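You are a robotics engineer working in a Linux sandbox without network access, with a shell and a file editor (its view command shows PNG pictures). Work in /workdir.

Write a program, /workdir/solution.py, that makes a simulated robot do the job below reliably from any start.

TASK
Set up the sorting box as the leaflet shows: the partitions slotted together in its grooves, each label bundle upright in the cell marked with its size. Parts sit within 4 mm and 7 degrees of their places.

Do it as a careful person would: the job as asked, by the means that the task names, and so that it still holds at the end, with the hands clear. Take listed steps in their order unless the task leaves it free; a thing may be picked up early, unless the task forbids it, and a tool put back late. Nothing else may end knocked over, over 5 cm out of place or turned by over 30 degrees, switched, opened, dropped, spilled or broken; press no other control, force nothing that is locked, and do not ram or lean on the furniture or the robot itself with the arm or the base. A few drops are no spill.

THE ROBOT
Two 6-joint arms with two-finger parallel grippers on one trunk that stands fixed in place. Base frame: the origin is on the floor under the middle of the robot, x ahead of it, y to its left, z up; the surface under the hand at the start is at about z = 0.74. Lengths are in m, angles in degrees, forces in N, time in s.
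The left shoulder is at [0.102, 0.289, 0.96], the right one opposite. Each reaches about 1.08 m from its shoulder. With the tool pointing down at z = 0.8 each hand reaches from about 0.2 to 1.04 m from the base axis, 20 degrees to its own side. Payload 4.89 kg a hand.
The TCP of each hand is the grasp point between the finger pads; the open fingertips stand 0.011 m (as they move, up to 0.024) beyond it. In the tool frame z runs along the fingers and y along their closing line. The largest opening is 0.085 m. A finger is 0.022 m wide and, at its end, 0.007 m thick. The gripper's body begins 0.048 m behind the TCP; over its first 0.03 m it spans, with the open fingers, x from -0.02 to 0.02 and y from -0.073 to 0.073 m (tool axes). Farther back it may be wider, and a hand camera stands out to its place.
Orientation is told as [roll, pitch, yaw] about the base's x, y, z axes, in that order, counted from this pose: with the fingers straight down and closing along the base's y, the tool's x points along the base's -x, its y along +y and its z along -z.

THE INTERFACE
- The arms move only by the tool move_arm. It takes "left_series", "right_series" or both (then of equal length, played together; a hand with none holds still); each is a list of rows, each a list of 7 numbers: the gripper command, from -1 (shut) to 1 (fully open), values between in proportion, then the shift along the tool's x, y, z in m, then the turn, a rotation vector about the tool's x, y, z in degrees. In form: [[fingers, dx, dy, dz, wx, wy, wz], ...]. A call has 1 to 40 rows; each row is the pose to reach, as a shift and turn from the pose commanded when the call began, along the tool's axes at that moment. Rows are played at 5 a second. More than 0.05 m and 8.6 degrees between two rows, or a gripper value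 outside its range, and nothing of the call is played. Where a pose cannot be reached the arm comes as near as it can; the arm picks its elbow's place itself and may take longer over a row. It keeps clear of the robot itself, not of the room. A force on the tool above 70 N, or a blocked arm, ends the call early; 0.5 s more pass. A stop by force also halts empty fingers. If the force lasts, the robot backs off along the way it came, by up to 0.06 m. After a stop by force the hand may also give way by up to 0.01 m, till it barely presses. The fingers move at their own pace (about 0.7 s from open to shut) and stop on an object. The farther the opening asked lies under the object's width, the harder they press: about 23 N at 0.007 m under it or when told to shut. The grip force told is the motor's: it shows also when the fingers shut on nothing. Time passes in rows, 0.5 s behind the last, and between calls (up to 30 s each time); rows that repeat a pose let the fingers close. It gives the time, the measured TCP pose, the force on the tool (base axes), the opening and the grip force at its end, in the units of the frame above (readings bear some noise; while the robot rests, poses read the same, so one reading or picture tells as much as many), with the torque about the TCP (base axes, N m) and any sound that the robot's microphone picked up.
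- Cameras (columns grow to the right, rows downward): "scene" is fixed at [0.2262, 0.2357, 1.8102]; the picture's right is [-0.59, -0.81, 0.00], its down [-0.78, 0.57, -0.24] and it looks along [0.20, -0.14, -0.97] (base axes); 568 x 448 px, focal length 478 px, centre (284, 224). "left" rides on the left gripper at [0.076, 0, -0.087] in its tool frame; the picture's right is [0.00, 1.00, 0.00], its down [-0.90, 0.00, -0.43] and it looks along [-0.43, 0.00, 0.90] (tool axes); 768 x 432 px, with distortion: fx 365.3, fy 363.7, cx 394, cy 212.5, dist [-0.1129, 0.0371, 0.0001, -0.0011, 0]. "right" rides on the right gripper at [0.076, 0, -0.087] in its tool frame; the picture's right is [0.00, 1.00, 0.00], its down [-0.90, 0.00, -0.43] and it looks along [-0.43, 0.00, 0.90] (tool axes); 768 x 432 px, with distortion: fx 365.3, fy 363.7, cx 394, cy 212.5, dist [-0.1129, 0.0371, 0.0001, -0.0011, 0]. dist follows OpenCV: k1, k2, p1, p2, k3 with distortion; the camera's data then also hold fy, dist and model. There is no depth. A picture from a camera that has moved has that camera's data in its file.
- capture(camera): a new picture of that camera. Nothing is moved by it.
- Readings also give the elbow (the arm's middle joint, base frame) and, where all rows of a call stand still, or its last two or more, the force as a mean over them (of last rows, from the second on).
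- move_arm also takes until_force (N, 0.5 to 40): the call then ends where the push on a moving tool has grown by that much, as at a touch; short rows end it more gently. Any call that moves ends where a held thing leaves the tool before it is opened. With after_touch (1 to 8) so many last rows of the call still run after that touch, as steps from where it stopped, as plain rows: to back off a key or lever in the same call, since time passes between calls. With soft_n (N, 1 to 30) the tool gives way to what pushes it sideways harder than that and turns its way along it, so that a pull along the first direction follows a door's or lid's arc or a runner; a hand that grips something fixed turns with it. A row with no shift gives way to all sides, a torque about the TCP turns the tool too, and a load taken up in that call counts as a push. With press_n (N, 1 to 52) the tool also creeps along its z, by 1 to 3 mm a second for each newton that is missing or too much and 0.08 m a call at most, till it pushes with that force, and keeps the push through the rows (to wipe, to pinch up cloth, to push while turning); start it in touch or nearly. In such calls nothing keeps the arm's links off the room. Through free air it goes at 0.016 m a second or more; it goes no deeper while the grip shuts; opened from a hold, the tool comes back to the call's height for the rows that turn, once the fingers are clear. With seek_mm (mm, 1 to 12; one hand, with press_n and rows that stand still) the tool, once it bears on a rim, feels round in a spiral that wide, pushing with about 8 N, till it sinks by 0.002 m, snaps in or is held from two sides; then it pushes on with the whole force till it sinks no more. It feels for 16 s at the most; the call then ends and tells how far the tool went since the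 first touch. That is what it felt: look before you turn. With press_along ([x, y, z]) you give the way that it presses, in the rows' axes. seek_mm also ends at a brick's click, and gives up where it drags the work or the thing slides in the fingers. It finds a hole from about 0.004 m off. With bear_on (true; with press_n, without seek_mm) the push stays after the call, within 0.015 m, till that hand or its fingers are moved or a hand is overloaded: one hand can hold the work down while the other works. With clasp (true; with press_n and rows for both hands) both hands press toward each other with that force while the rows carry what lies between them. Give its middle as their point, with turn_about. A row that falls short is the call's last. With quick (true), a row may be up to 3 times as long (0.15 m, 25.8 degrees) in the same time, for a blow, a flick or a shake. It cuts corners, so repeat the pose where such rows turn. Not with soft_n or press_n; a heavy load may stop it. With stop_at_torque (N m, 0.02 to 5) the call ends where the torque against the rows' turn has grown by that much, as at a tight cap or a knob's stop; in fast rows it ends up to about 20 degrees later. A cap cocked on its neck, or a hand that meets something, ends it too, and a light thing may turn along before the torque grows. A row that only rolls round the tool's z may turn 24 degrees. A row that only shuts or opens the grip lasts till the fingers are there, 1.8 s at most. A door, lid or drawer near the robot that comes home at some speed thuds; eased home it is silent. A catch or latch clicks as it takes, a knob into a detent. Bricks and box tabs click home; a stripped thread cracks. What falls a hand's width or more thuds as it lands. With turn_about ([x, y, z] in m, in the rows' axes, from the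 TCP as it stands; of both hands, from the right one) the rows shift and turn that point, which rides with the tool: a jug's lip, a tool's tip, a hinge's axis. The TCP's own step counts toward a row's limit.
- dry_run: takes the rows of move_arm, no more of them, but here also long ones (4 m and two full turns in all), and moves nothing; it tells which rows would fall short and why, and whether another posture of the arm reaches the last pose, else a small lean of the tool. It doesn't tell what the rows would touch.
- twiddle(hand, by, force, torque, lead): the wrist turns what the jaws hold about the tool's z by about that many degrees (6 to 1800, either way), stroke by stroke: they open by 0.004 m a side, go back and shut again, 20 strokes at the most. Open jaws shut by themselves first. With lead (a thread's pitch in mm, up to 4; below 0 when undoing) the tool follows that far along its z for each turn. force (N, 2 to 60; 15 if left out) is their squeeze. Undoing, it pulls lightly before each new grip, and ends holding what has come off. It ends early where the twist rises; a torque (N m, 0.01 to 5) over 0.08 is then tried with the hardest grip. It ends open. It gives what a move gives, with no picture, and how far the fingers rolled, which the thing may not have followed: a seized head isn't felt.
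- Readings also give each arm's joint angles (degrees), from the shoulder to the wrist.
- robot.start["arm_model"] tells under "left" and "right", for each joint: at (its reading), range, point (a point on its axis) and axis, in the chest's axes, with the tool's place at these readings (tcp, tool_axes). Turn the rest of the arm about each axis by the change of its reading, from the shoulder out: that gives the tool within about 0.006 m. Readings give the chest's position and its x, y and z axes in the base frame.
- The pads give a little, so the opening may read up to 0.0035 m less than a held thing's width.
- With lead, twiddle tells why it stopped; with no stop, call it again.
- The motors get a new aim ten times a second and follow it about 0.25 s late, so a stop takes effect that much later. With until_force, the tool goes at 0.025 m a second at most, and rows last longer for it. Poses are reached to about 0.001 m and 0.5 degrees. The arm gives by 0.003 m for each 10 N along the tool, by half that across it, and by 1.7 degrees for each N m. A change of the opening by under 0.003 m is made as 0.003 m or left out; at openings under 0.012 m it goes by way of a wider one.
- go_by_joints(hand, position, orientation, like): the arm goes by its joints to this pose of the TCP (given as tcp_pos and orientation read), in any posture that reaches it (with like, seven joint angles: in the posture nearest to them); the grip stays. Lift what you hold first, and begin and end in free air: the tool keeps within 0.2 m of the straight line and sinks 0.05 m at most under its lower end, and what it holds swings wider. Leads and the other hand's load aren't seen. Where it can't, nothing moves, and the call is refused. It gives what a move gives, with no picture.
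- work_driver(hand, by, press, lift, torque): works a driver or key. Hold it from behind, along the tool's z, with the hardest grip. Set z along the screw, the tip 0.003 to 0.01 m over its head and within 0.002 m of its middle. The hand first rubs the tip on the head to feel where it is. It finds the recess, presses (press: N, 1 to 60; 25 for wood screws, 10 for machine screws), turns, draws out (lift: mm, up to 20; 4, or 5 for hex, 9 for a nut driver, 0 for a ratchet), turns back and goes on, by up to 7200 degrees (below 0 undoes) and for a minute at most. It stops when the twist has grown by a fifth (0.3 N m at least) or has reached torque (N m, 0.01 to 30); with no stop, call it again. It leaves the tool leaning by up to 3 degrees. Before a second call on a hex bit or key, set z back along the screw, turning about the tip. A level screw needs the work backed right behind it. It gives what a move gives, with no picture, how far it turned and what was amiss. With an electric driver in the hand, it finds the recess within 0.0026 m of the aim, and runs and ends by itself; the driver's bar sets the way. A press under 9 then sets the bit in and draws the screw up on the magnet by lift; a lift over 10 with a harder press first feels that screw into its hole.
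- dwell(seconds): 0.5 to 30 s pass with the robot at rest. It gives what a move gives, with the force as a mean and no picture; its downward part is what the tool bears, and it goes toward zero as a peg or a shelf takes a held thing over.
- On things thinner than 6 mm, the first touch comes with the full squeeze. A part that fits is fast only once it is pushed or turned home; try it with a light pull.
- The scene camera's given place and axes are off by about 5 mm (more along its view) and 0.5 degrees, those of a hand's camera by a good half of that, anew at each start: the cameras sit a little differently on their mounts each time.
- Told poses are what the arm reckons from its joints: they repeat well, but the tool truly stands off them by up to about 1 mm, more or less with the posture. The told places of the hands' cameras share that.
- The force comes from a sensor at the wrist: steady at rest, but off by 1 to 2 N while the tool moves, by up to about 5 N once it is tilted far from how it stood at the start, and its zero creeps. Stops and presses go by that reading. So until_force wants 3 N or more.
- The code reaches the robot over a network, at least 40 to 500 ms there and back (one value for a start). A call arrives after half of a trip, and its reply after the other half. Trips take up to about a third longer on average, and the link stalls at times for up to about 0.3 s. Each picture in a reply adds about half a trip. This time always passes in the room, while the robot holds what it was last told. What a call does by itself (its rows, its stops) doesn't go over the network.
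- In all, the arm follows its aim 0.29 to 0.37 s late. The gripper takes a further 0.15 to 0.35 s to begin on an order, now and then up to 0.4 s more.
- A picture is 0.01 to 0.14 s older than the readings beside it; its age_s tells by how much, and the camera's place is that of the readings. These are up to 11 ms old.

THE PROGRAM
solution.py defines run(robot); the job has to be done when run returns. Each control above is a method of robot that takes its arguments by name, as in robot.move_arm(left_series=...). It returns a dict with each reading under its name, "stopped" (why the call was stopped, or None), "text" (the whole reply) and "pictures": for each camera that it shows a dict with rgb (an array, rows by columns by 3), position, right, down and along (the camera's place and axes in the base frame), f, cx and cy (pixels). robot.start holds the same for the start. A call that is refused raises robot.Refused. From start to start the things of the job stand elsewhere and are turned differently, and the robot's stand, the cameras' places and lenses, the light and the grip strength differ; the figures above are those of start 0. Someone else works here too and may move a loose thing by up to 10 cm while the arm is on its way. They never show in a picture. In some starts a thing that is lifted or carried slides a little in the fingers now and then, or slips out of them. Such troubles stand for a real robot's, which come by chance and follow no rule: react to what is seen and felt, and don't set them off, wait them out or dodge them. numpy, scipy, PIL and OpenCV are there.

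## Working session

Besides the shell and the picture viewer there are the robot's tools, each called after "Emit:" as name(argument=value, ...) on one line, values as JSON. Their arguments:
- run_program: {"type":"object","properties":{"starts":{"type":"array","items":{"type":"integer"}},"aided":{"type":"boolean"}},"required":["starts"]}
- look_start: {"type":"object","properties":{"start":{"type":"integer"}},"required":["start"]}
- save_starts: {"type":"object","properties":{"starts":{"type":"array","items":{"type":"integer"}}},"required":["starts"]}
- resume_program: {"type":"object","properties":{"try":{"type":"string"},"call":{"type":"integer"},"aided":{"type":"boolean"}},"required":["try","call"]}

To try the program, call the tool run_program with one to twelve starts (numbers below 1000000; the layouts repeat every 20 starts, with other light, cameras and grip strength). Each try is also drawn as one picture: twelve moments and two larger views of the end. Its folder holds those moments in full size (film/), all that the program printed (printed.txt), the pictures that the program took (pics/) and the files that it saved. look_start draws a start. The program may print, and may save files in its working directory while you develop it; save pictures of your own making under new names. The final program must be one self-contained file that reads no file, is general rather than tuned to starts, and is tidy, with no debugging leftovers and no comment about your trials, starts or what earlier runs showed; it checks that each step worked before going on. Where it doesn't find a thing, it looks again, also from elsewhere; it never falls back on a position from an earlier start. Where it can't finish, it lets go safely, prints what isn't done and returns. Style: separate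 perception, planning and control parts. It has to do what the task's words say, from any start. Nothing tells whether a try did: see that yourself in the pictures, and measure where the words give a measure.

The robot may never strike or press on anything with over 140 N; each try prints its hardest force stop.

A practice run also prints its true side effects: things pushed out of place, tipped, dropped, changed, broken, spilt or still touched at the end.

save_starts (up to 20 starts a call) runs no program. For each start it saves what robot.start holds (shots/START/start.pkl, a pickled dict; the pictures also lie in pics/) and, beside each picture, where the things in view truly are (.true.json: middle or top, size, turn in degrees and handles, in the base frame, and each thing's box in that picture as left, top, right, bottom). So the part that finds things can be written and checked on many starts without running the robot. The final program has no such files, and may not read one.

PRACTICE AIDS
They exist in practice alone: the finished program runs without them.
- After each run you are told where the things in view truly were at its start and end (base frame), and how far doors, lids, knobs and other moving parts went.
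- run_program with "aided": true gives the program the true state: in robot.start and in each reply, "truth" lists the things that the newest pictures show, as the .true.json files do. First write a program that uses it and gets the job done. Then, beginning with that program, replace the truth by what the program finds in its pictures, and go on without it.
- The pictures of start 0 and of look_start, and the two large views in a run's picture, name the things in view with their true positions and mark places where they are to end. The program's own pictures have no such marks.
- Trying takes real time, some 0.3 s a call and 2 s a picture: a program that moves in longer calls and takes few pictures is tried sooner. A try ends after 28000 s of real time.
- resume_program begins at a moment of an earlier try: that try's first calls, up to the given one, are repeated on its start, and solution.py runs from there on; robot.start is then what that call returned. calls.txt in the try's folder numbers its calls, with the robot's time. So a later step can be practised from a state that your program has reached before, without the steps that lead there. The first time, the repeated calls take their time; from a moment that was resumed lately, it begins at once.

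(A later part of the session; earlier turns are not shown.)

```bash
cd /workdir && cat dev/lg.sh; ls runs | tail -25; cat dev/debug.py
```

```text
#!/bin/bash
# condensed log: lg.sh dir [from_time] [to_time]   (env P = pattern, W = width)
awk -v a=${2:-0} -v b=${3:-99999} '$1>=a && $1<=b' $1/log.txt | grep -E "${P:-stopped|search|held vs|track|plan|release|MISHAP|> |calib|sound|stock|dry|reach}" | sed -E 's/ +/ /g; s/\[ /[/g; s/ \]/]/g; s/ partition//; s/bundle //; s/stopped in row ([0-9]+) \([a-z ]+\): the /STOP\1 /' | uniq | cut -c1-${W:-160}
022_start103
022_start104
022_start105
022_start106
022_start107
022_start108
022_start109
023_start100
023_start103
023_start104
023_start201
023_start206
023_start212
023_start215
023_start217
024_start222
024_start225
024_start227
024_start228
024_start229
024_start230
024_start231
024_start233
024_start234
024_start236


# ---------------------------------------------------------------- development hooks
import time as _time, pickle as _pickle, traceback as _tb
np.set_printoptions(precision=1, suppress=True, linewidth=200)
_LOG = open("log.txt", "w"); _N = [0]; _JOB = [None]; _T = [0.0]; _CALLS = []
def _log(*a): print("%6.1f" % _T[0], *a, file=_LOG, flush=True)
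def _tw(p):
    t = to_twist(p); return "%s %s" % (t[:3] * 1e3, np.degrees(t[3:]))
def _draw(views, things, tag):
    ims = []
    for view in views:
        im = np.clip(view.image, 0, 255).astype(np.uint8)[:, :, ::-1].copy()
        for t in things:
            if t is None or t.pose is None: continue
            _, p, _ = visible_edges(view, t, _JOB[0].scene.others(t))
            for u in view.project(p): cv2.circle(im, tuple(np.round(u * 16).astype(int)), 8, (255, 0, 255), -1, cv2.LINE_AA, 4)
        ims.append(im[::-1, ::-1])
    while len(ims) % 2: ims.append(ims[0] * 0)
    _N[0] += 1
    cv2.imwrite("dbg_%03d_%s.jpg" % (_N[0], tag), np.vstack([np.hstack(ims[i:i + 2]) for i in range(0, len(ims), 2)]))
    return "dbg%d" % _N[0]
def _wrap(owner, name, after=None, before=None):
    f = getattr(owner, name) if not isinstance(owner, dict) else owner[name]
    def g(*a, **k):
        if before: before(*a, **k)
        r = f(*a, **k)
        if after: after(r, *a, **k)
        return r
    if isinstance(owner, dict): owner[name] = g
    else: setattr(owner, name, g)
def _keep(kind, r, views, thing, others, *rest):
    _CALLS.append(dict(kind=kind, t=_T[0], views=[(v.n, v.pose, v.hands, v.camera.gains) for v in views], name=thing.name, racked=thing.shape in RACKED.values(), pose=thing.pose,
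                       others=[(o.name, o.shape is HOLDERS[LONG], o.pose) for o in others], rest=rest, found=r[0] and r[0].pose, q=r[1]))
_G = globals()
_wrap(_G, "follow", lambda r, v, t, *a: (_log("   follow", t.name, "q%.2f" % r[1], _tw(inverse(t.pose) @ r[0].pose)), _keep("follow", r, v, t, *a)))
_wrap(_G, "search", lambda r, v, t, *a: (_log("   search", t.name, "q%.2f" % r[1], r[0] and _tw(r[0].pose)), _keep("search", r, v, t, *a)))
_wrap(_G, "search_fallen", lambda r, v, t, *a: (_log("   search_fallen", t.name, "q%.2f" % r[1], r[0] and _tw(r[0].pose), _draw(v, [r[0]], "fallen")), _keep("fallen", r, v, t, *a)))
_wrap(Planner, "move", lambda r, s, p: _log("  plan", s.side, p.name, r and ("grasp", _tw(r.grasp.hold), round(r.grasp.width * 1e3), round(r.grasp.opening * 1e3), "cost %.1f" % r.grasp.cost, r.rest is not None and _tw(r.rest))))
_wrap(_G, "release_height", lambda r, *a: _log("  release height %.1f" % (r * 1e3)))
_wrap(Scene, "calibrate", lambda r, s, v: _log("  calibrate", r, "fix", _tw(v[0].camera.fix), "box", _tw(s.box.pose), edge_support(v, s.box, s.others(s.box))))
_wrap(Scene, "take_stock", lambda r, s, v: _log("  stock", _draw(v, [s.box] + s.others(s.box), "stock"), "missing", [p.name for p in s.parts if p.pose is None]))
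_wrap(Scene, "track_held", lambda r, s, v, p, c: _log("  held vs seat", r, _tw(inverse(s.seat_of(p)) @ p.pose), _draw(v, [s.box, p], "held")))
_wrap(Scene, "track", lambda r, s, v, p, *a: len(v) <= 4 and p.pose is not None and _log("  track", p.name, r, "seated", s.is_seated(p), _tw(inverse(s.seat_of(p)) @ p.pose), _draw(v, [p], "track") if len(v) <= 2 or not r else ""))
_STATES = []
def _state(s, p):
    sc = s.scene; _STATES.append(dict(t=_T[0], side=s.side, part=p.name, box=sc.box.pose, parts=[q.pose for q in sc.parts], holders=[(h.shape is HOLDERS[LONG], h.pose) for h in sc.holders], overview=[(v.n, v.pose, v.hands, v.camera.gains) for v in sc.overview]))
_wrap(Planner, "move", None, _state)
_wrap(Lookout, "view", lambda r, s, *a: setattr(r, "n", s.robot.n))
_wrap(Mishap, "__init__", None, lambda s, *a: _log("MISHAP", *a))
for _o, _ns in ((Job, ("pick", "insert", "set_down", "fetch", "put_aside", "hand_over", "recover", "finish")), (Lookout, ("survey", "look_at", "look_round", "search_for", "inspect"))):
    for _n in _ns:
        _wrap(_o, _n, None, (lambda n: lambda s, *a, **k: _log(">", n, *[x.name if isinstance(x, Thing) else x.side for x in a if isinstance(x, (Thing, Arm))]))(_n))
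_SAB = {}; _PLAN = {}; _PHASE = [None]
def _sabotage(arm, k):
    """_PLAN[name] = (phase, share): opens the fingers on the way."""
    if arm.side != "left" or not arm.part or arm.part.name not in _PLAN or _PHASE[0] != "insert": return False
    phase, share = _PLAN[arm.part.name]; rows = k["left_series"]
    if (phase == "entry") != ("until_force" in k): return False
    del _PLAN[arm.part.name]; n = max(1, int(len(rows) * share)); wide = 2 * (arm.grasp.width + 0.012) / FULL_OPENING - 1
    tail = (rows + [rows[-1]] * 5)[n:n + 4]
    k["left_series"] = rows[:n] + [[wide, *r[1:]] for r in tail] + [[wide, *tail[-1][1:]]] * 3 + [[-1, *tail[-1][1:]]] * 6
    k.pop("until_force", None); print("SABOTAGE", arm.part.name, phase, round(share, 2)); return True
def _plan_sabotage(robot):
    rng = np.random.default_rng(int(abs(sum(robot.start["left_tcp_pos"]) + sum(robot.start["right_tcp_pos"])) * 1e4) + _SAB.get("seed", 0))
    for part in parts_in_order():
        if rng.random() < _SAB.get("bundle" if part.is_bundle else "partition", 0):
            _PLAN[part.name] = ("entry" if rng.random() < _SAB.get("entry", 0) else "carry", rng.uniform(*_SAB.get("share", (0, 0.8))))
    if rng.random() < _SAB.get("box", 0):
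        _MOVES[parts_in_order()[rng.integers(9)].name] = turn(Z, rng.uniform(0, 360)) @ X * rng.choice([0.008, 0.015, 0.025, 0.048, 0.07, 0.1])
_MOVES = {}
def _fake_move(job):
    shift = _MOVES.pop(job.arm.part.name, None)
    if shift is not None:
        job.scene.move_box(shifted(job.scene.box.pose, shift)); print("SABOTAGE box belief", job.arm.part.name, shift * 1e3); _log("SABOTAGE box belief", shift * 1e3)
_wrap(Job, "insert", None, _fake_move)
_wrap(Job, "insert", None, lambda s: _PHASE.__setitem__(0, "insert"))
_wrap(Job, "advance", None, lambda s, p: _PHASE.__setitem__(0, None))
_wrap(Job, "recover", None, lambda s: _PHASE.__setitem__(0, None))
_UNWOUND = set()
def _unwind(s, arm):
    if _SAB.get("unwind") and _T[0] > 60 and arm.side not in _UNWOUND and gap(arm.aim, PARKING[arm.side])[0] > 0.1:
        _UNWOUND.add(arm.side); arm.unwind(PARKING[arm.side]); print("UNWOUND", arm.side, _tw(inverse(PARKING[arm.side]) @ arm.pose))
_wrap(Lookout, "park", None, _unwind)
class _Robot:
    def go_by_joints(s, **k):
        s.n += 1; r = s.r.go_by_joints(**k); _T[0] = r["time"]; _log("     #%d go_by_joints" % s.n, k["hand"], r[k["hand"] + "_joint angles"], r["stopped"]); return r
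    def dwell(s, **k):
        s.n += 1; r = s.r.dwell(**k); _T[0] = r["time"]; return r
    def __init__(s, robot): s.r = robot; s.start = robot.start; s.Refused = robot.Refused; s.n = 0; s.caps = []
    def __getattr__(s, name): return getattr(s.r, name)
    def capture(s, **k):
        s.n += 1; r = s.r.capture(**k); j = _JOB[0]
        s.caps.append(dict(n=s.n, side=k["camera"], hands=[(a.pose, a.opening) for a in (j.arm, j.helper)]))
        _log("     #%d capture" % s.n, k["camera"]); return r
    def dry_run(s, **k):
        s.n += 1; r = s.r.dry_run(**k)
        if "fall short" in r["text"]: _log("     #%d dry" % s.n, r["text"][:150])
        return r
    def move_arm(s, **k):
        side = "left" if "left_series" in k else "right"; arm = _JOB[0].arm if side == "left" else _JOB[0].helper
        dropped = _sabotage(arm, k)
        s.n += 1; r = s.r.move_arm(**k); _T[0] = r["time"]
        if dropped: r["stopped"] = "SABOTAGE drop"
        row = np.array(k[side + "_series"][-1]); aim = arm.aim @ from_twist(np.r_[row[1:4], np.radians(row[4:])]); arm.read(r)
        _log("     #%d %s rows %d%s at" % (s.n, side[0], len(k[side + "_series"]), " feel" * ("until_force" in k)), arm.pose[:3, 3] * 1e3, "off", _tw(inverse(aim) @ arm.pose), "op %.1f" % (arm.opening * 1e3),
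             "F", np.array(r[side + "_contact_force"]), "j7 %.0f" % r[side + "_joint angles"][-1], (r["stopped"] or "")[:70], *["%s: %s" % (key, str(r[key])[:80]) for key in r if "sound" in key or "reach" in key or "heard" in key])
        return r
_wrap(Job, "__init__", lambda r, s, *a: _JOB.__setitem__(0, s))
_run = run
def run(robot):
    t0 = _time.process_time(); robot = _Robot(robot); _plan_sabotage(robot)
    try: _run(robot)
    except Exception: print(_tb.format_exc()[-1500:])
    _pickle.dump(robot.caps, open("caps.pkl", "wb")); _pickle.dump(_CALLS, open("fits.pkl", "wb")); _pickle.dump(_STATES, open("states.pkl", "wb"))
    print("calls", robot.n, "pics", len(robot.caps), "cpu %.0f" % (_time.process_time() - t0))
```

```bash
cd /workdir && cat src/38_scene.py
```

```text
class Scene:
    """What is known of the things, kept up to date from pictures."""

    def __init__(self):
        self.box = Thing("box", BOX)
        self.parts = parts_in_order()
        self.holders = []
        self.overview = []    # the pictures of the last survey

    @property
    def level(self):
        """Height of the mat on which the box stands."""
        return TABLE_HEIGHT + BOARD_THICKNESS if self.box.pose is None else self.box.pose[2, 3]

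    @property
    def work_area(self):
        return square(self.box.middle, (0.28, 0.35))

    def others(self, thing):
        """All things at known places but this one."""
        return [other for other in [self.box, *self.holders, *self.parts]
                if other.pose is not None and not other.held and other.name != thing.name]

    def seat_of(self, part):
        """Of the part's two equal poses in its seat, the one nearer to its pose."""
        seat = self.box.pose @ part.seat
        return min(seat, half_turned(seat), key=lambda p: gap(p, part.pose)[1])

    def is_seated(self, part):
        if part.pose is None or part.seat is None or part.held:
            return False
        error = to_twist(inverse(self.seat_of(part)) @ part.pose)
        error[0] *= part.is_bundle or 0.3    # the grooves hold a partition truer than it can be seen
        return np.linalg.norm(error[:3]) < 3.2 * MM and np.degrees(np.linalg.norm(error[3:])) < 6

    def is_built_in(self, part):
        """Whether it is a seated partition that later parts hold fast and largely hide."""
        return (not part.is_bundle and self.is_seated(part)
                and any(map(self.is_seated, self.parts[self.parts.index(part) + 1:])))

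    def off_box(self, points):
        """How far points are from the box and the room above it; below 0 inside."""
        return distance_to(self.box.pose, [np.array([BOX.corners.min(0), BOX.corners.max(0) + Z])], points)

    def is_astray(self, part):
        """Whether a part lies in or on the box, but not in its seat."""
        return self.off_box(part.middle) < 0 and not self.is_seated(part)

    # ---- the box

    def move_box(self, place):
        for part in filter(self.is_seated, self.parts):
            part.pose = place @ inverse(self.box.pose) @ part.pose
        self.box.pose = place

    def track_box(self, views, loads=()):
        """Finds the box again close to where it was. Tells if it is there."""
        play, others = spread((3, 3, 1e-3), (1e-3, 1e-3, 2)), [*self.others(self.box), *loads]
        found, quality = follow(views, self.box, others, play)
        if quality > LIKELY:
            refine(views, {found: play}, others, (2, 2), ARM_SLACK)
            self.move_box(found.pose)
        return quality > LIKELY

    def seek_box(self, views, area):
        """Looks for the box all over an area; it is taken to stay on its level. Tells if it was found."""
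        found, quality = search(views, self.box, [], area, self.level)
        if quality > POSSIBLE:
            self.move_box(pose((*found.pose[:2, 3], self.level), turn(Z, heading(found.pose[:, 0]))))
        return quality > POSSIBLE and self.track_box(views) or quality > FAIR

    def calibrate(self, views):
        """Finds how a camera sits on its mount from pictures of the box. Tells if that worked.

        Pictures from many sides also tell where the box is; a single one takes that as known.
        """
        camera, others = views[0].camera, self.others(self.box)
        for view in views:
            align(view, self.box, others)
        for prior in [spread(10, (0.05, 0.05, 3))] * 3 if len(views) > 1 else [FIRM]:
            refine(views, {self.box: prior}, others, (4, 4, 3, 2, 2), ARM_SLACK, MOUNT_SLACK)
            for view in views:
                view.pose = view.told @ camera.fix
        worked = all(edge_support([view], self.box, others)[0] > 0.7 for view in views)
        if not worked:
            camera.fix = np.eye(4)
        return worked

    # ---- the parts

    def accept(self, views, part, found, quality, least):
        """Takes a fit as the part's pose if it is good enough, and tells so."""
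        if quality > least:
            part.pose = right_way_round(views, found, self.others(part))
        return quality > least

    def track(self, views, part, least=LIKELY):
        """Finds a part again close to where it was. Tells if it is there."""
        if part.pose is None:
            return False
        if self.is_built_in(part):
            found, quality = follow(views, part, self.others(part), spread((0.2, 1, 3), 3))
            part.pose = found.pose if quality > SURE else part.pose
            return True
        racked = any(gap(holder.pose, part.pose)[0] < 5 * MM for holder in self.holders)
        play = spread((3, 1, 0.3), (2, 0.1, 1)) if racked else spread(3, 4)
        return self.accept(views, part, *follow(views, part, self.others(part), play), least)

    def track_held(self, views, load, closing):
        """Finds a held part, which can only slide between the pads; closing is in the part's axes."""
        play = spread(4 - 3.85 * np.abs(closing), 0.1 + 5 * np.abs(closing))
        found, quality = follow(views, load, self.others(load), play)
        load.pose = found.pose
        return quality > LIKELY

    def track_offered(self, views, load, fingertips):
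        """Finds a partition that a hand holds out; it may have swung between the fingertips."""
        others = self.others(load)
        fits = [follow(views, load, others, spread(3, 4))]
        if fits[0][1] < PERFECT:
            fits.append(search_swung(views, load, others, fingertips))
        return self.accept(views, load, *max(fits, key=lambda fit: fit[1]), FAIR)

    def seek_seated(self, views, part):
        """Looks for a part in its seat."""
        seated = part.at(self.box.pose @ part.seat)
        self.accept(views, part, *follow(views, seated, self.others(part), spread(1, 2)), LIKELY)

    def seek(self, views, part):
        """Looks for a part that rests somewhere round the box; a partition may stand in a holder."""
        others, area = self.others(part), self.work_area
        racked = loose = (None, 0.0)
        if part.shape in RACKED:
            racked = search(views, Thing(part.name, RACKED[part.shape]), others, area, self.level)
        if racked[1] < SURE:
            loose = search(views, part, others, area, self.level - BOARD_THICKNESS / 3)
        if self.accept(views, part, *racked, max(LIKELY, loose[1] - 0.2)):
            self.holders = [holder for holder in self.holders if gap(holder.pose, part.pose)[0] > 0.03]
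            self.holders.append(Thing("holder", HOLDERS[part.shape], part.pose))
        else:
            self.accept(views, part, *loose, POSSIBLE)

    def seek_fallen(self, views, part, area):
        """Looks for a part that may lie askew, unless it is where it was thought to be. Tells if found."""
        others = self.others(part)
        found, quality = search_fallen(views, part, others, area, self.level)
        if part.pose is not None:
            near, support = follow(views, part, others, spread(3, 4))
            if support > quality - 0.05 or quality < FAIR:
                return self.accept(views, part, near, support, LIKELY)
        return self.accept(views, part, found, quality, FAIR)

    def take_stock(self, views):
        """Brings all parts up to date; those not found have no pose afterwards."""
        self.overview = views
        for part in reversed(self.parts):
            if not part.held and not self.track(views, part):
                part.pose = None
        for find in (self.seek_seated, self.seek):
            for part in sorted(self.parts, key=lambda part: not part.is_bundle):
                if part.pose is None:
                    find(views, part)

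    def swap_for_twin(self, part):
        """Lets a cross partition change roles with the other one, unless that is in its seat."""
        for twin in self.parts:
            if twin.shape is part.shape and not self.is_seated(twin):
                part.pose, twin.pose = twin.pose, part.pose

    def note_fall(self, part, place):
        """Guesses where a part has landed that fell from this pose: back, in its seat or on the mat."""
        below = raised(place, self.level - apply(place, part.shape.corners)[:, 2].min())
        near = [guess for guess in (part.pose, self.seat_of(part.at(place)))
                if np.linalg.norm(guess[:2, 3] - place[:2, 3]) < 8 * MM and gap(guess, place)[1] < 15]
        part.pose = near[0] if near else below

    # ---- free space

    def seen_against(self, points, colours):
        """Through which points some picture of the survey shows a surface of one of these colours."""
        seen = np.zeros(len(points), bool)
        for view in self.overview:
            pixels = view.project(points)
            free = view.contains(pixels)
            for hand in view.hands:
                free &= np.isinf(first_hit(*hand, view.eye, points, 2 * MM))
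            for step in ((-2, -2), (-2, 2), (2, -2), (2, 2)):
                columns, rows = (pixels[free] + step + 0.5).astype(int).T
                free[free] = view.evidence[rows, columns][:, [*map(COLOURS.index, colours)]].max(1) > 0
            seen |= free
        return seen

    def unknown(self, points):
        """Which points are not known to be free, apart from the box."""
        return (self.off_box(points) > 8 * MM) & ~self.seen_against(points, ["mat", "table"])

    def bare_mat(self):
        """A function that tells how far round a place (x, y) the survey showed nothing but mat."""
        step = 5 * MM
        cells = grid(self.work_area, step)
        points = np.dstack([cells, np.full(cells.shape[:2], self.level)]).reshape(-1, 3)
        bare = self.seen_against(points, ["mat"]).reshape(cells.shape[:2]).astype(np.uint8)
        room = cv2.distanceTransform(cv2.medianBlur(bare, 3), cv2.DIST_L2, 3) * step

        def room_at(places):
            index = np.clip((places[..., :2] - cells[0, 0]) / step + 0.5, 0, np.subtract(room.shape, 1))
            return room[tuple(np.moveaxis(index, -1, 0).astype(int))]

        return room_at
```

```bash
cd /workdir && cat runs/024_start227/printed.txt | head -30; P="stopped|STOP|held vs|MISHAP|> |feel" W=190 dev/lg.sh runs/024_start227 | grep -n "" | sed -n 1,110p
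```

```text
SABOTAGE long partition carry 0.85
Trying again: the long partition has slipped out of the fingers.
Trying again: the long partition does not go in.
Trying again: the long partition has slipped out of the fingers.
SABOTAGE left cross partition carry 0.62
Trying again: the left cross partition has slipped out of the fingers.
SABOTAGE right cross partition carry 0.68
Trying again: the right cross partition has slipped out of the fingers.
SABOTAGE bundle S entry 0.87
Trying again: the bundle S has slipped out of the fingers.
SABOTAGE bundle M entry 0.79
Trying again: the bundle M has slipped out of the fingers.
SABOTAGE bundle L carry 0.94
Trying again: the bundle L has slipped out of the fingers.
Trying again: the fingers have missed the bundle XXL.
SABOTAGE bundle XXL entry 0.56
Trying again: the bundle XXL has slipped out of the fingers.
All parts are in their places.
calls 665 pics 189 cpu 308
1: 75.0 > fetch long
2: 75.0 > look_at long
3: 90.9 > pick left long
4: 97.0 #36 l rows 4 feel at [554.5 217.7 829.] off [-0.4 -0.5 -0.2] [0. 0.1 0.] op 22.8 F [-0.3 0. 0.5] j7 -82 
5: 100.0 #37 l rows 11 feel at [555.4 218. 793.5] off [-0. 0.5 0.3] [0. 0.1 0.] op 22.8 F [0. 0.2 0.5] j7 -82 
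6: 106.9 > insert
7: 112.3 MISHAP the long has slipped out of the fingers
8: 112.3 > recover
9: 118.3 > look_round long
10: 138.1 > fetch long
11: 138.1 > look_at long
12: 173.0 > pick right long
13: 192.1 #66 r rows 12 feel at [465.8 -20.8 816.4] off [-0.1 -0.1 0.1] [0.1 -0. 0.3] op 54.0 F [-0.2 0. 0.4] j7 -54 
14: 199.7 > hand_over
15: 220.9 #77 l rows 11 feel at [449.6 18.4 1020.3] off [0.3 -0.2 0.2] [-0.2 -0.1 -0.] op 22.8 F [-0.9 0.5 -0.1] j7 33 
16: 229.2 > survey
17: 256.7 > insert
18: 282.8 #99 l rows 9 feel at [480.2 52.9 852.9] off [-0. -0. 0.1] [0.2 0.2 0.2] op 2.9 F [-0.6 0. 0.9] j7 -62 
19: 282.8 held vs seat True [-0.6 -0.5 44.4] [-0.1 2.8 -0.1] dbg6
20: 286.5 #102 l rows 11 feel at [480.7 52.4 846.4] off [1.6 0.1 -4.3] [-0.2 -0.1 0.1] op 2.9 F [-0.6 -0.5 1.] j7 -61 STOP8 force on the tool changed by as much
21: 286.5 held vs seat True [-0.6 0.2 37.8] [0.3 2.8 -0.2] dbg7
22: 291.1 #106 l rows 3 feel at [480.4 52.2 857.3] off [0.4 -0.3 -0.7] [0.1 0.1 0.1] op 2.9 F [-0.8 0. 0.2] j7 -61 
23: 291.1 held vs seat True [-0.3 -0.3 48.6] [-0.1 3.5 -0.2] dbg8
24: 295.1 #109 l rows 12 feel at [480.8 52.8 846.2] off [1.8 0.1 -3.8] [0.4 0. -0.3] op 2.9 F [-0.6 0.6 0.9] j7 -61 STOP9 force on the tool changed by as much
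25: 295.1 held vs seat True [-0.6 -0.1 37.5] [-0.3 2.9 0.4] dbg9
26: 299.7 #113 l rows 3 feel at [480.9 52.9 857.] off [0.5 0.2 -0.3] [-0. 0. 0.1] op 2.9 F [-0.5 -0.2 0.2] j7 -61 
27: 299.7 held vs seat True [-0.5 0.1 48.5] [0. 3.3 -0.1] dbg10
28: 303.9 #116 l rows 12 feel at [481. 53.1 845.7] off [1.7 0.2 -3.6] [-0. -0. 0.2] op 2.9 F [-0.2 -0.2 0.7] j7 -62 STOP10 force on the tool changed by as muc
29: 303.9 held vs seat True [-0.7 0. 37.] [0.1 2.6 -0.2] dbg11
30: 308.6 #120 l rows 3 feel at [481.8 52.4 856.6] off [0.1 0.8 0.] [-0.1 0.1 0.2] op 2.9 F [-0.3 -0.2 -0.4] j7 -61 
31: 308.6 held vs seat True [-0.2 0.8 48.2] [0.1 3.4 -0.2] dbg12
32: 312.6 #123 l rows 12 feel at [480.7 53.1 845.8] off [1.9 -0.4 -3.8] [-0.1 -0. 0.2] op 2.9 F [-0.6 0.1 0.2] j7 -61 STOP10 force on the tool changed by as muc
33: 312.6 held vs seat True [-0.7 -0.1 36.8] [0. 2.9 -0.4] dbg13
34: 317.2 #127 l rows 3 feel at [481. 53.2 856.6] off [0.6 0.1 0.4] [-0. -0.2 -0.1] op 2.9 F [-0.7 -0.2 -0.2] j7 -61 
35: 317.2 held vs seat True [-0.4 0.1 48.1] [0.1 3.1 0.2] dbg14
36: 321.4 #130 l rows 12 feel at [481. 53.3 845.4] off [1.7 0.1 -3.2] [-0. -0.1 -0.2] op 2.9 F [-0.4 0.2 1.] j7 -61 STOP10 force on the tool changed by as muc
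37: 321.4 held vs seat True [-0.6 0.2 36.6] [0.1 2.6 0.2] dbg15
38: 326.0 #134 l rows 3 feel at [480.9 53.1 856.2] off [0.4 0.1 0.6] [-0. -0.5 -0.2] op 2.9 F [-0.6 0. -0.1] j7 -61 
39: 326.0 held vs seat True [-0.2 0.2 47.7] [0. 2.7 0.2] dbg16
40: 330.1 #137 l rows 12 feel at [480.9 53.3 844.6] off [1.9 0.2 -2.5] [-0. -0.8 -0.1] op 2.9 F [-0.1 -0.3 0.] j7 -61 STOP10 force on the tool changed by as muc
41: 330.1 held vs seat True [-0.5 0.1 36.1] [0. 1.7 0.2] dbg17
42: 333.3 MISHAP the long does not go in
43: 333.3 > recover
44: 339.6 > survey
45: 372.9 > insert
46: 389.1 #162 l rows 6 at [480.8 52.3 868.3] off [0.2 -0.1 0.1] [-0.2 0. -0.3] op 0.0 F [-0.1 -0.5 0.3] j7 -60 STOP6 held thing left the tool; the comman
47: 389.1 MISHAP the long has slipped out of the fingers
48: 389.1 > recover
49: 393.7 > look_round long
50: 413.5 > fetch long
51: 413.5 > look_at long
52: 449.1 > pick right long
53: 490.1 #187 r rows 11 feel at [483.4 -28. 821.3] off [0.1 0.1 0.4] [0.3 0.1 -0.1] op 54.0 F [-0.2 0.2 0.8] j7 -63 
54: 497.3 > hand_over
55: 516.4 #197 l rows 11 feel at [449.7 19.7 1019.3] off [-0. -0.1 0.] [-0. -0.2 0.2] op 22.8 F [-0.9 0.3 0.3] j7 2 
56: 524.1 > survey
57: 557.5 > insert
58: 584.4 #222 l rows 8 feel at [480. 56.8 853.2] off [-0. -0.4 -0.2] [-0.2 0. -0.1] op 2.9 F [-0.6 -0.3 0.5] j7 -64 
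59: 584.4 held vs seat True [-1.5 0.4 45.6] [-0.3 4. 0.1] dbg22
60: 588.9 #225 l rows 11 feel at [480.6 58.7 840.7] off [0.2 -0. 0.4] [-0.2 -0.1 -0.1] op 2.9 F [-0.3 0.3 0.1] j7 -64 
61: 588.9 held vs seat True [1. -0.1 33.3] [-0.3 2.9 0.1] dbg23
62: 592.5 #228 l rows 7 feel at [481.3 56.3 834.5] off [-0. 0.5 -0.] [0. 0.1 -0.] op 2.9 F [-0.9 0.9 1.4] j7 -63 
63: 592.5 held vs seat True [-0.2 -0.4 26.9] [-0. -0.2 -0.1] dbg24
64: 597.2 #231 l rows 12 feel at [481.3 56.2 807.7] off [-0.2 0.4 -1.1] [-0.1 0.1 0.1] op 2.9 F [-0.1 0.4 3.3] j7 -63 
65: 605.2 > fetch left cross
66: 605.2 > look_at left cross
67: 623.1 > pick left left cross
68: 629.9 #247 l rows 11 feel at [404.8 218. 808.3] off [-0.2 -0.1 -0.1] [0.1 -0.3 0.2] op 23.2 F [-0.3 -0.1 0.9] j7 -80 
69: 636.3 > insert
70: 642.3 MISHAP the left cross has slipped out of the fingers
71: 642.3 > recover
72: 644.8 > look_round left cross
73: 665.1 > fetch left cross
74: 665.1 > look_at left cross
75: 693.1 > pick right left cross
76: 709.7 #274 r rows 11 feel at [465.9 90.2 829.5] off [-0. 0.1 0.4] [-0. 0.2 -0.1] op 54.0 F [0. -0.1 1.1] j7 28 
77: 716.1 > hand_over
78: 737.4 #285 l rows 11 feel at [449.6 26.5 1027.1] off [-0.1 0.5 -0.4] [0.2 -0.1 -0.3] op 23.2 F [-1. 0.7 0.] j7 -30 
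79: 753.7 > survey
80: 783.3 > insert
81: 806.9 #309 l rows 9 feel at [486.1 78.5 867.9] off [0.5 0.1 -0.1] [-0.2 -0.1 -0.1] op 2.9 F [-0.6 0.2 0.2] j7 24 
82: 806.9 held vs seat True [-1.6 -0.6 43.7] [0.2 6.6 0.4] dbg30
83: 811.7 #312 l rows 12 feel at [487.9 79.5 857.7] off [0.4 0.2 0.] [0. 0.1 0.1] op 2.9 F [-2.2 -0.2 0.8] j7 23 
84: 811.7 held vs seat True [0. 0.3 33.8] [-0.1 6.2 0.3] dbg31
85: 815.6 #315 l rows 8 feel at [481. 79.2 851.5] off [0.1 0.1 -0.3] [0. -0. 0.1] op 2.9 F [-0.2 -0.1 -0.1] j7 24 
86: 815.6 held vs seat True [-0.5 0.1 27.5] [-0.1 0.2 0.2] dbg32
87: 820.2 #318 l rows 12 feel at [481.2 79.1 824.2] off [-0.4 0. -1.2] [0.1 0.3 -0.2] op 2.9 F [-0.7 0.6 3.7] j7 24 
88: 828.0 > fetch right cross
89: 828.0 > look_at right cross
90: 843.1 > pick left right cross
91: 848.9 #334 l rows 11 feel at [479.7 217.7 808.9] off [-0.3 0.1 0.1] [-0.1 -0. 0.] op 23.2 F [-1. 0.3 0.8] j7 -81 
92: 855.3 > insert
93: 861.1 MISHAP the right cross has slipped out of the fingers
94: 861.1 > recover
95: 865.1 > look_round right cross
96: 884.5 > fetch right cross
97: 884.5 > look_at right cross
98: 914.5 > pick right right cross
99: 938.0 #362 r rows 12 feel at [490.2 35.7 808.3] off [-0.4 0.8 -0.2] [0. -0. 0.] op 85.0 F [0.3 0.4 0.7] j7 -41 
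100: 944.6 > hand_over
101: 964.1 #373 l rows 11 feel at [450.5 25.2 1026.9] off [-0.2 -0.5 0.2] [-0.1 0.2 0.] op 22.8 F [-0.9 1.3 0.1] j7 17 
102: 972.4 > survey
103:1001.9 > insert
104:1025.4 #395 l rows 9 feel at [487.2 30.2 867.6] off [0.1 -0.6 0.1] [-0.2 0. 0.] op 2.9 F [-0.2 0.5 0.9] j7 27 
105:1025.4 held vs seat True [0.5 -0.6 48.3] [0.2 5.6 0.] dbg38
106:1030.2 #398 l rows 12 feel at [488. 30.8 852.4] off [0.3 -0.2 0.3] [0.2 -0.1 -0.1] op 2.9 F [-1.9 0.4 1.] j7 27 
107:1030.2 held vs seat True [0.5 -0.4 33.] [-0.1 6. -0.1] dbg39
108:1034.1 #401 l rows 8 feel at [481.4 31. 847.3] off [0.4 -0.1 -0.6] [0.2 -0.2 0.] op 2.9 F [-0.1 0.2 1.1] j7 28 
109:1034.1 held vs seat True [-0. -0.2 27.4] [-0.2 -0.1 -0.2] dbg40
110:1038.5 #404 l rows 11 feel at [481.5 30.8 820.1] off [-0. -0.3 0.3] [0.2 -0.1 0.2] op 2.9 F [-0.6 0.2 0.9] j7 28 
```

```bash
cd /workdir && cat dev/crop.py; python - <<'E'
import cv2
im=cv2.imread('runs/024_start227/dbg_007_held.jpg'); print(im.shape)
cv2.imwrite('tmp/v.png', cv2.resize(im,None,fx=1.25,fy=1.25,interpolation=cv2.INTER_CUBIC))
E
```

```text
# crop.py RUN index_of_fit... : big crops round a held/tracked thing with its fit drawn
exec(open('/workdir/dev/common.py').read())
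def shapes():
    d={p.name:p.shape for p in parts_in_order()}; d['box']=BOX; return d
def load_fits(run_):
    V,ns,cams=load_run(run_); F=pickle.load(open(run_+'/fits.pkl','rb')); S=shapes()
    def build(f):
        views=[]
        for n,p,h,g in f['views']:
            v=V[n]; v.pose=p; v.hands=h; v.camera.gains=g; views.append(v)
        others=[Thing(n,S.get(n) or HOLDERS[LONG if l else CROSS],p) for n,l,p in f['others']]
        shape=S[f['name']]; shape=RACKED[shape] if f['racked'] else shape
        return views,Thing(f['name'],shape,f['pose']),Thing(f['name'],shape,f['found']),others
    return F,build
def crop(view,things,centre,half=(60,45),scale=7,marks=True):
    c=np.round(view.project(centre)).astype(int); x0,y0=c-half
    M=np.float32([[scale,0,-(x0-0.5)*scale-0.5],[0,scale,-(y0-0.5)*scale-0.5]])
    im=cv2.warpAffine(np.clip(view.image*1.15,0,255).astype(np.uint8)[:,:,::-1].copy(),M,(2*half[0]*scale,2*half[1]*scale),flags=cv2.INTER_CUBIC)
    for t in things if marks else []:
        _,p,_=visible_edges(view,t,things)
        for u in view.project(p): cv2.circle(im,tuple(np.round((M@np.r_[u,1])*16).astype(int)),24,(255,0,255) if t.shape is BOX else (255,255,0),-1,cv2.LINE_AA,4)
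    return im[::-1,::-1].copy()
if __name__=='__main__':
    F,build=load_fits(sys.argv[1]); rows=[]
    for t in map(float,sys.argv[3:]):
        f=[f for f in F if abs(f['t']-t)<0.06 and f['name']!='box'][-1]
        views,_,found,others=build(f)
        rows.append(np.hstack([crop(v,[found]+others,apply(found.pose,np.zeros(3)),(80,60),5) for v in views[:2]]))
    cv2.imwrite(sys.argv[2],np.vstack(rows))
(432, 1536, 3)
```

View /workdir/tmp/v.png

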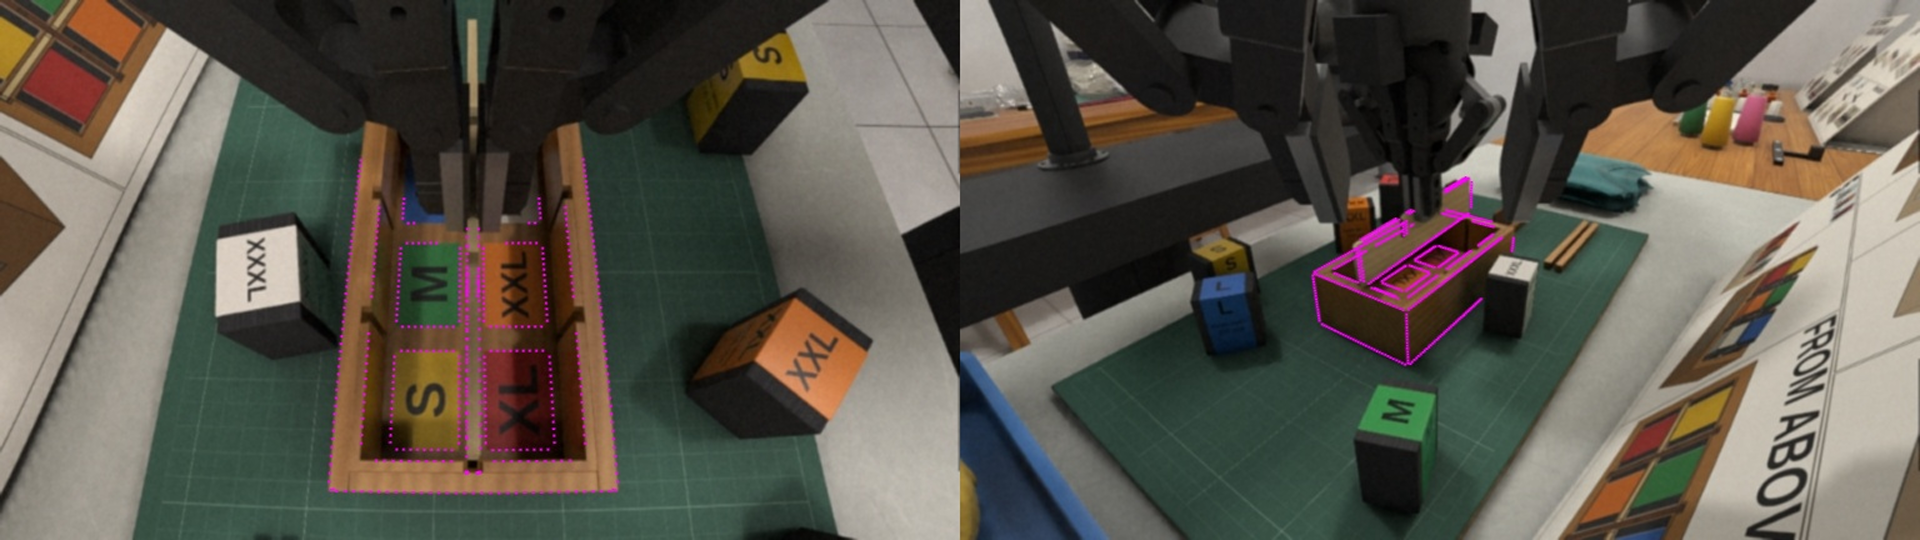

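```bash
cd /workdir && python - <<'E'
import cv2,numpy as np
im=cv2.imread('runs/024_start227/dbg_007_held.jpg')
a=cv2.resize(im[300:410,330:430],None,fx=7,fy=7,interpolation=cv2.INTER_CUBIC)
b=cv2.resize(im[135:245,768+270:768+450],None,fx=7,fy=7,interpolation=cv2.INTER_CUBIC)
cv2.imwrite('tmp/v.png', np.clip(np.hstack([a,b])*1.4,0,255).astype(np.uint8))
E
P="follow long|search long|search_swung|held vs|> " W=140 dev/lg.sh runs/024_start227 199 295; cat src/35_search.py | sed -n 1,230p
```

```text
 199.7 > hand_over
 214.9 follow long q1.06 [-1. -1.2 0.2] [-0.4 -0.1 -0.1]
 229.2 > survey
 256.7 > insert
 282.8 follow long q0.87 [0.2 -0.3 -3.5] [0.1 -0.5 0.]
 282.8 held vs seat True [-0.6 -0.5 44.4] [-0.1 2.8 -0.1] dbg6
 286.5 follow long q0.84 [-0.3 -0.1 -0.1] [0.1 -0.3 0.]
 286.5 held vs seat True [-0.6 0.2 37.8] [0.3 2.8 -0.2] dbg7
 291.1 follow long q0.88 [0.6 0.1 -0.1] [0. 0.2 -0.]
 291.1 held vs seat True [-0.3 -0.3 48.6] [-0.1 3.5 -0.2] dbg8
class Matcher:
    """Rates poses of a shape by how well its colours match some pictures, or over how large an area."""

    def __init__(self, views, shape, others, by_area=False):
        self.views, self.shape, self.others = views, shape, others
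        self.rate = self.coverage if by_area else self.match
        self.depths = [view.depth_map(view.hands + [other.solid for other in others]) for view in views]
        for view, depth in zip(views, self.depths):    # a twin's colours tell nothing
            twins = view.depth_map([other.solid for other in others if other.shape is shape])
            depth[np.isfinite(twins) & (twins <= depth)] = 0
        self.random = np.random.default_rng(0)

    @staticmethod
    def look_up(view, depth, local):
        """Columns and rows of points, and whether nothing known stands in front of them."""
        pixels = view.pixels(local)
        inside = view.contains(pixels, 1)
        columns, rows = np.moveaxis(np.where(inside[..., None], pixels + 0.5, 0).astype(int), -1, 0)
        return columns, rows, inside & (depth[rows // 4, columns // 4] > local[..., 2] - 3 * MM)

    def tally(self, poses):
        """For each pose the evidence for its colours, and the areas of it that are seen and hidden."""
        if len(poses) > 2000:
            return np.hstack([self.tally(poses[k:k + 2000]) for k in range(0, len(poses), 2000)])
        spots, normals = self.shape.spots.astype(np.float32), self.shape.spot_normals.astype(np.float32)
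        sums = np.zeros((3, len(poses)))
        for view, depth in zip(self.views, self.depths):
            relative = (inverse(view.pose) @ poses).astype(np.float32)
            turned = relative[:, :3, :3].transpose(0, 2, 1)
            local = spots @ turned + relative[:, None, :3, 3]
            facing = np.maximum(-((normals @ turned) * unit(local)).sum(-1) - 0.1, 0)
            columns, rows, seen = self.look_up(view, depth, local)
            evidence = view.evidence[rows, columns, self.shape.spot_colours] / np.float32(100)
            sums += [(facing * share).sum(1) for share in (seen * evidence, seen, ~seen)]
        return sums

    def match(self, poses):
        """From 1 for a full match to -1; what cannot be seen draws the rating towards 0."""
        evidence, seen, hidden = self.tally(poses)
        return evidence / (seen + 0.15 * hidden + 1e-6)

    def coverage(self, poses):
        """How much of the pictures each pose accounts for."""
        evidence, seen, _ = self.tally(poses)
        return evidence - 0.3 * seen

    def likely(self, places, radius, anywhere):
        """Which places have the shape's main colours close by in most pictures that show them.

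        Unless anywhere is set, colours do not count where a known thing lies in the picture.
        """
        votes, counts = np.zeros(len(places)), np.zeros(len(places))
        for view, depth in zip(self.views, self.depths):
            local = apply(inverse(view.pose), places)
            columns, rows, seen = self.look_up(view, depth, local)
            free = (np.isinf(depth) | anywhere).repeat(4, 0).repeat(4, 1)[:view.height, :view.width]
            close = seen.copy()
            for colour in self.shape.main_colours:
                mask = cv2.medianBlur(((view.evidence[..., colour] > 30) & free).astype(np.uint8), 3)
                distance = cv2.distanceTransform(1 - mask, cv2.DIST_L2, 3)
                close &= distance[rows, columns] * local[:, 2] / view.focal[0] < radius
            votes += close
            counts += seen
        return (votes >= 0.6 * counts) & (votes >= min(2, len(self.views)))

    def climb(self, poses, spreads, rounds=10, keep=3):
        """Improves poses by random steps that shrink, and drops the weaker ones on the way."""
        centre = pose(self.shape.middle)
        for scale in np.geomspace(1, 0.15, rounds):
            twists = self.random.normal(size=(len(poses), 40, 6)) * spreads * scale
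            twists *= self.random.random(twists.shape) < 0.6
            twists[:, 0] = 0
            steps = np.tile(np.eye(4), (len(poses) * 40, 1, 1))
            steps[:, :3, :3] = Rotation.from_rotvec(twists[..., 3:].reshape(-1, 3)).as_matrix()
            steps[:, :3, 3] = twists[..., :3].reshape(-1, 3)
            trials = poses[:, None] @ centre @ steps.reshape(-1, 40, 4, 4) @ inverse(centre)
            ratings = self.rate(trials.reshape(-1, 4, 4)).reshape(-1, 40)
            order = np.argsort(-ratings.max(1))[:max(keep, int(len(poses) * 0.75))]
            poses = trials[order, ratings.argmax(1)[order]]
        return poses[:keep]

    def collides(self, thing):
        """Whether a part in this pose would share its room with the table or a known thing."""
        points = apply(thing.pose, thing.shape.skin)
        return points[:, 2].min() < TABLE_HEIGHT - 5 * MM or any(
            distance_to(*other.solid, points).min() < -4 * MM
            or other.shape is thing.shape and np.linalg.norm(other.middle - thing.middle) < 8 * MM
            for other in self.others)

    def quality(self, thing):
        """Joins the match of colours and the support of edges; about 1 for a right pose."""
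        if thing.shape is not BOX and self.collides(thing):
            return 0.0
        support, count = edge_support(self.views, thing, self.others)
        colours = self.match(thing.pose[None])[0]
        return (0.5 * colours + 0.7 * support - 0.1) * min(1, count / 40)

    def best(self, thing, poses, spreads):
        """Fits each pose to the edges. Gives the best one as a thing, and its quality."""
        fits = []
        for trial in map(thing.at, poses):
            refine(self.views, {trial: spreads}, self.others)
            fits.append((trial, self.quality(trial)))
        return max(fits, key=lambda fit: fit[1])

    def best_of_many(self, thing, poses, starts, keep):
        """Like best, for rough guesses by the thousand: only the good and distinct ones go on."""
        if not len(poses):
            return None, 0.0
        ranked, chosen = poses[np.argsort(-self.rate(poses))[:60 * starts]], []
        while len(ranked) and len(chosen) < starts:
            chosen.append(ranked[0])
            near = np.linalg.norm(ranked[:, :3, 3] - ranked[0, :3, 3], axis=1) < 0.015
            alike = np.abs(np.einsum("kij,ij->kj", ranked[:, :3, :3], ranked[0, :3, :3])).min(1) > 0.94
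            ranked = ranked[~(near & alike)]
        poses = self.climb(np.array(chosen), self.shape.play, keep=keep)
        if self.shape is CROSS:    # only the edges of its tab tell which way up it is
            poses = [*poses, *(poses @ UPSIDE_DOWN)]
        return self.best(thing, poses, self.shape.play)

    def polish(self, thing, quality):
        """Gets a fit off neighbouring edges, by fitting anew from poses all round it."""
        play = self.shape.play
        steps = [from_twist(size * step) for size in (0.6, -0.6, 1.5, -1.5) for step in np.diag(play)]
        for _ in range(3 if quality > POSSIBLE else 0):
            found = self.best(thing, thing.pose @ np.array(steps), play)
            if found[1] < quality + 0.02:
                break
            thing, quality = found
        return thing, quality


def settled_poses(shape, rotations, places, ground):
    """The shape in each rotation, lowered over each place (x, y) until it meets the ground."""
    outline = np.vstack([shape.corners, shape.skin[::len(shape.skin) // 40]]) - shape.middle
    poses = np.tile(np.eye(4), (len(rotations), len(places), 1, 1))
    for batch, rotation in zip(poses, rotations):
        points = outline @ rotation.T
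        heights = (ground(places[:, None] + points[:, :2]) - points[:, 2]).max(-1)
        batch[:, :3, :3] = rotation
        batch[:, :3, 3] = np.c_[places, np.broadcast_to(heights, len(places))] - rotation @ shape.middle
    return poses.reshape(-1, 4, 4)


def search(views, thing, others, area, level):
    """Looks all over an area for a thing that rests on a level. Gives it and its quality."""
    matcher, shape = Matcher(views, thing.shape, others), thing.shape
    places = grid(area, 10 * MM if shape is BOX else 7 * MM).reshape(-1, 2)
    radius = max(0.025, np.ptp(shape.corners[:, 1]) * 0.6)
    places = places[matcher.likely(np.c_[places, np.full(len(places), level + 0.02)], radius, False)]
    places = places[matcher.random.permutation(len(places))[:900]]
    yaws = range(0, 360 if shape is BOX else 180, 15 if thing.is_bundle else 10)
    rotations = [turn(Z, yaw) @ rest for rest in shape.rests for yaw in yaws]
    return matcher.best_of_many(thing, settled_poses(shape, rotations, places, lambda _: level), 24, 5)


def search_fallen(views, thing, others, area, level):
    """Looks for a thing that may lie in any way on or among the others. Gives it and its quality."""
    matcher, shape = Matcher(views, thing.shape, others, by_area=True), thing.shape
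    cells = grid(np.add(area, [[-0.08], [0.08]]), 2 * MM)
    floor, sky = np.dstack([cells, np.full(cells.shape[:2], level)]), np.r_[np.mean(area, 0), level + 10]
    hits = np.min([np.minimum(first_hit(*other.solid, sky, floor), 1) for other in others], axis=0)
    relief = cv2.erode(level + 10 * (1 - hits), np.ones((3, 3)))

    def ground(points):
        return relief[tuple(np.moveaxis((points - cells[0, 0]) / (2 * MM) + 0.5, -1, 0).astype(int))]

    rotations = [*Rotation.random(500, random_state=0).as_matrix(),
                 *(turn(Z, yaw) @ rest for rest in shape.rests for yaw in range(0, 180, 10))]
    poses = settled_poses(shape, rotations, grid(area, 7 * MM).reshape(-1, 2), ground)
    likely = matcher.likely(poses[:, :3, :3] @ shape.middle + poses[:, :3, 3], 0.012, True)
    return matcher.polish(*matcher.best_of_many(thing, poses[likely], 60, 12))


def search_swung(views, load, others, pivot):
    """Looks for a held part that has swung, mostly about the pivot's y. Gives it and its quality."""
    matcher = Matcher(views, load.shape, others, by_area=True)
    twists = matcher.random.normal(size=(4000, 6)) * spread(4, (10, 35, 10))
    poses = pivot @ np.array([from_twist(twist) for twist in twists]) @ inverse(pivot) @ load.pose
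    return matcher.polish(*matcher.best_of_many(load, poses, 30, 8))


def follow(views, thing, others, spreads):
    """Finds a thing again close to its pose. Gives it and its quality."""
    matcher = Matcher(views, thing.shape, others)
    found, quality = matcher.best(thing, [thing.pose], spreads)
    if quality < SURE:
        other = matcher.best(thing, matcher.climb(np.tile(thing.pose, (6, 1, 1)), spreads), spreads)
        found, quality = other if other[1] > quality + 0.1 else (found, quality)
    if 0.4 < quality < FAIR and edge_support(views, found, others)[0] > 0.76:
        quality = FAIR    # glare and shadow spoil the colours, but leave the edges
    return found, quality


def legibility(views, thing, others):
    """Evidence that the thing's marks are where its pose puts them; below 0 if they are not."""
    evidence = 0.0
    for view, (points, normal, ink) in itertools.product(views, thing.shape.marks):
        points = apply(thing.pose, points)
        sight = view.eye - points.mean(0)
        facing = unit(sight) @ thing.pose[:3, :3] @ normal
        if facing > 0.25 and view.sees(thing, points[::len(points) // 12], others).mean() > 0.85:
            colours = np.log(view.colours_at(view.project(points)).clip(1))
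            if thing.is_bundle:    # print is dark
                contrast = -colours.max(-1)
            else:    # a slot shows whatever is behind it
                contrast = np.abs(colours - np.median(colours, axis=0)).max(-1)
            likeness = contrast @ ink / np.sqrt(len(ink) * (contrast.var() + 0.03 ** 2))
            evidence += (likeness - 0.3) * facing ** 2 / (sight @ sight)
    return evidence


def right_way_round(views, part, others):
    """The part's pose, or one with much the same outline that its marks bear out clearly better."""
    def merit(trial):
        shift = np.linalg.norm(trial.middle - part.middle)
        return legibility(views, trial, others) + 3 * (trial is part) - shift / (2 * MM)

    return max([part, *(part.at(part.pose @ alias) for alias in part.shape.aliases)], key=merit).pose
```

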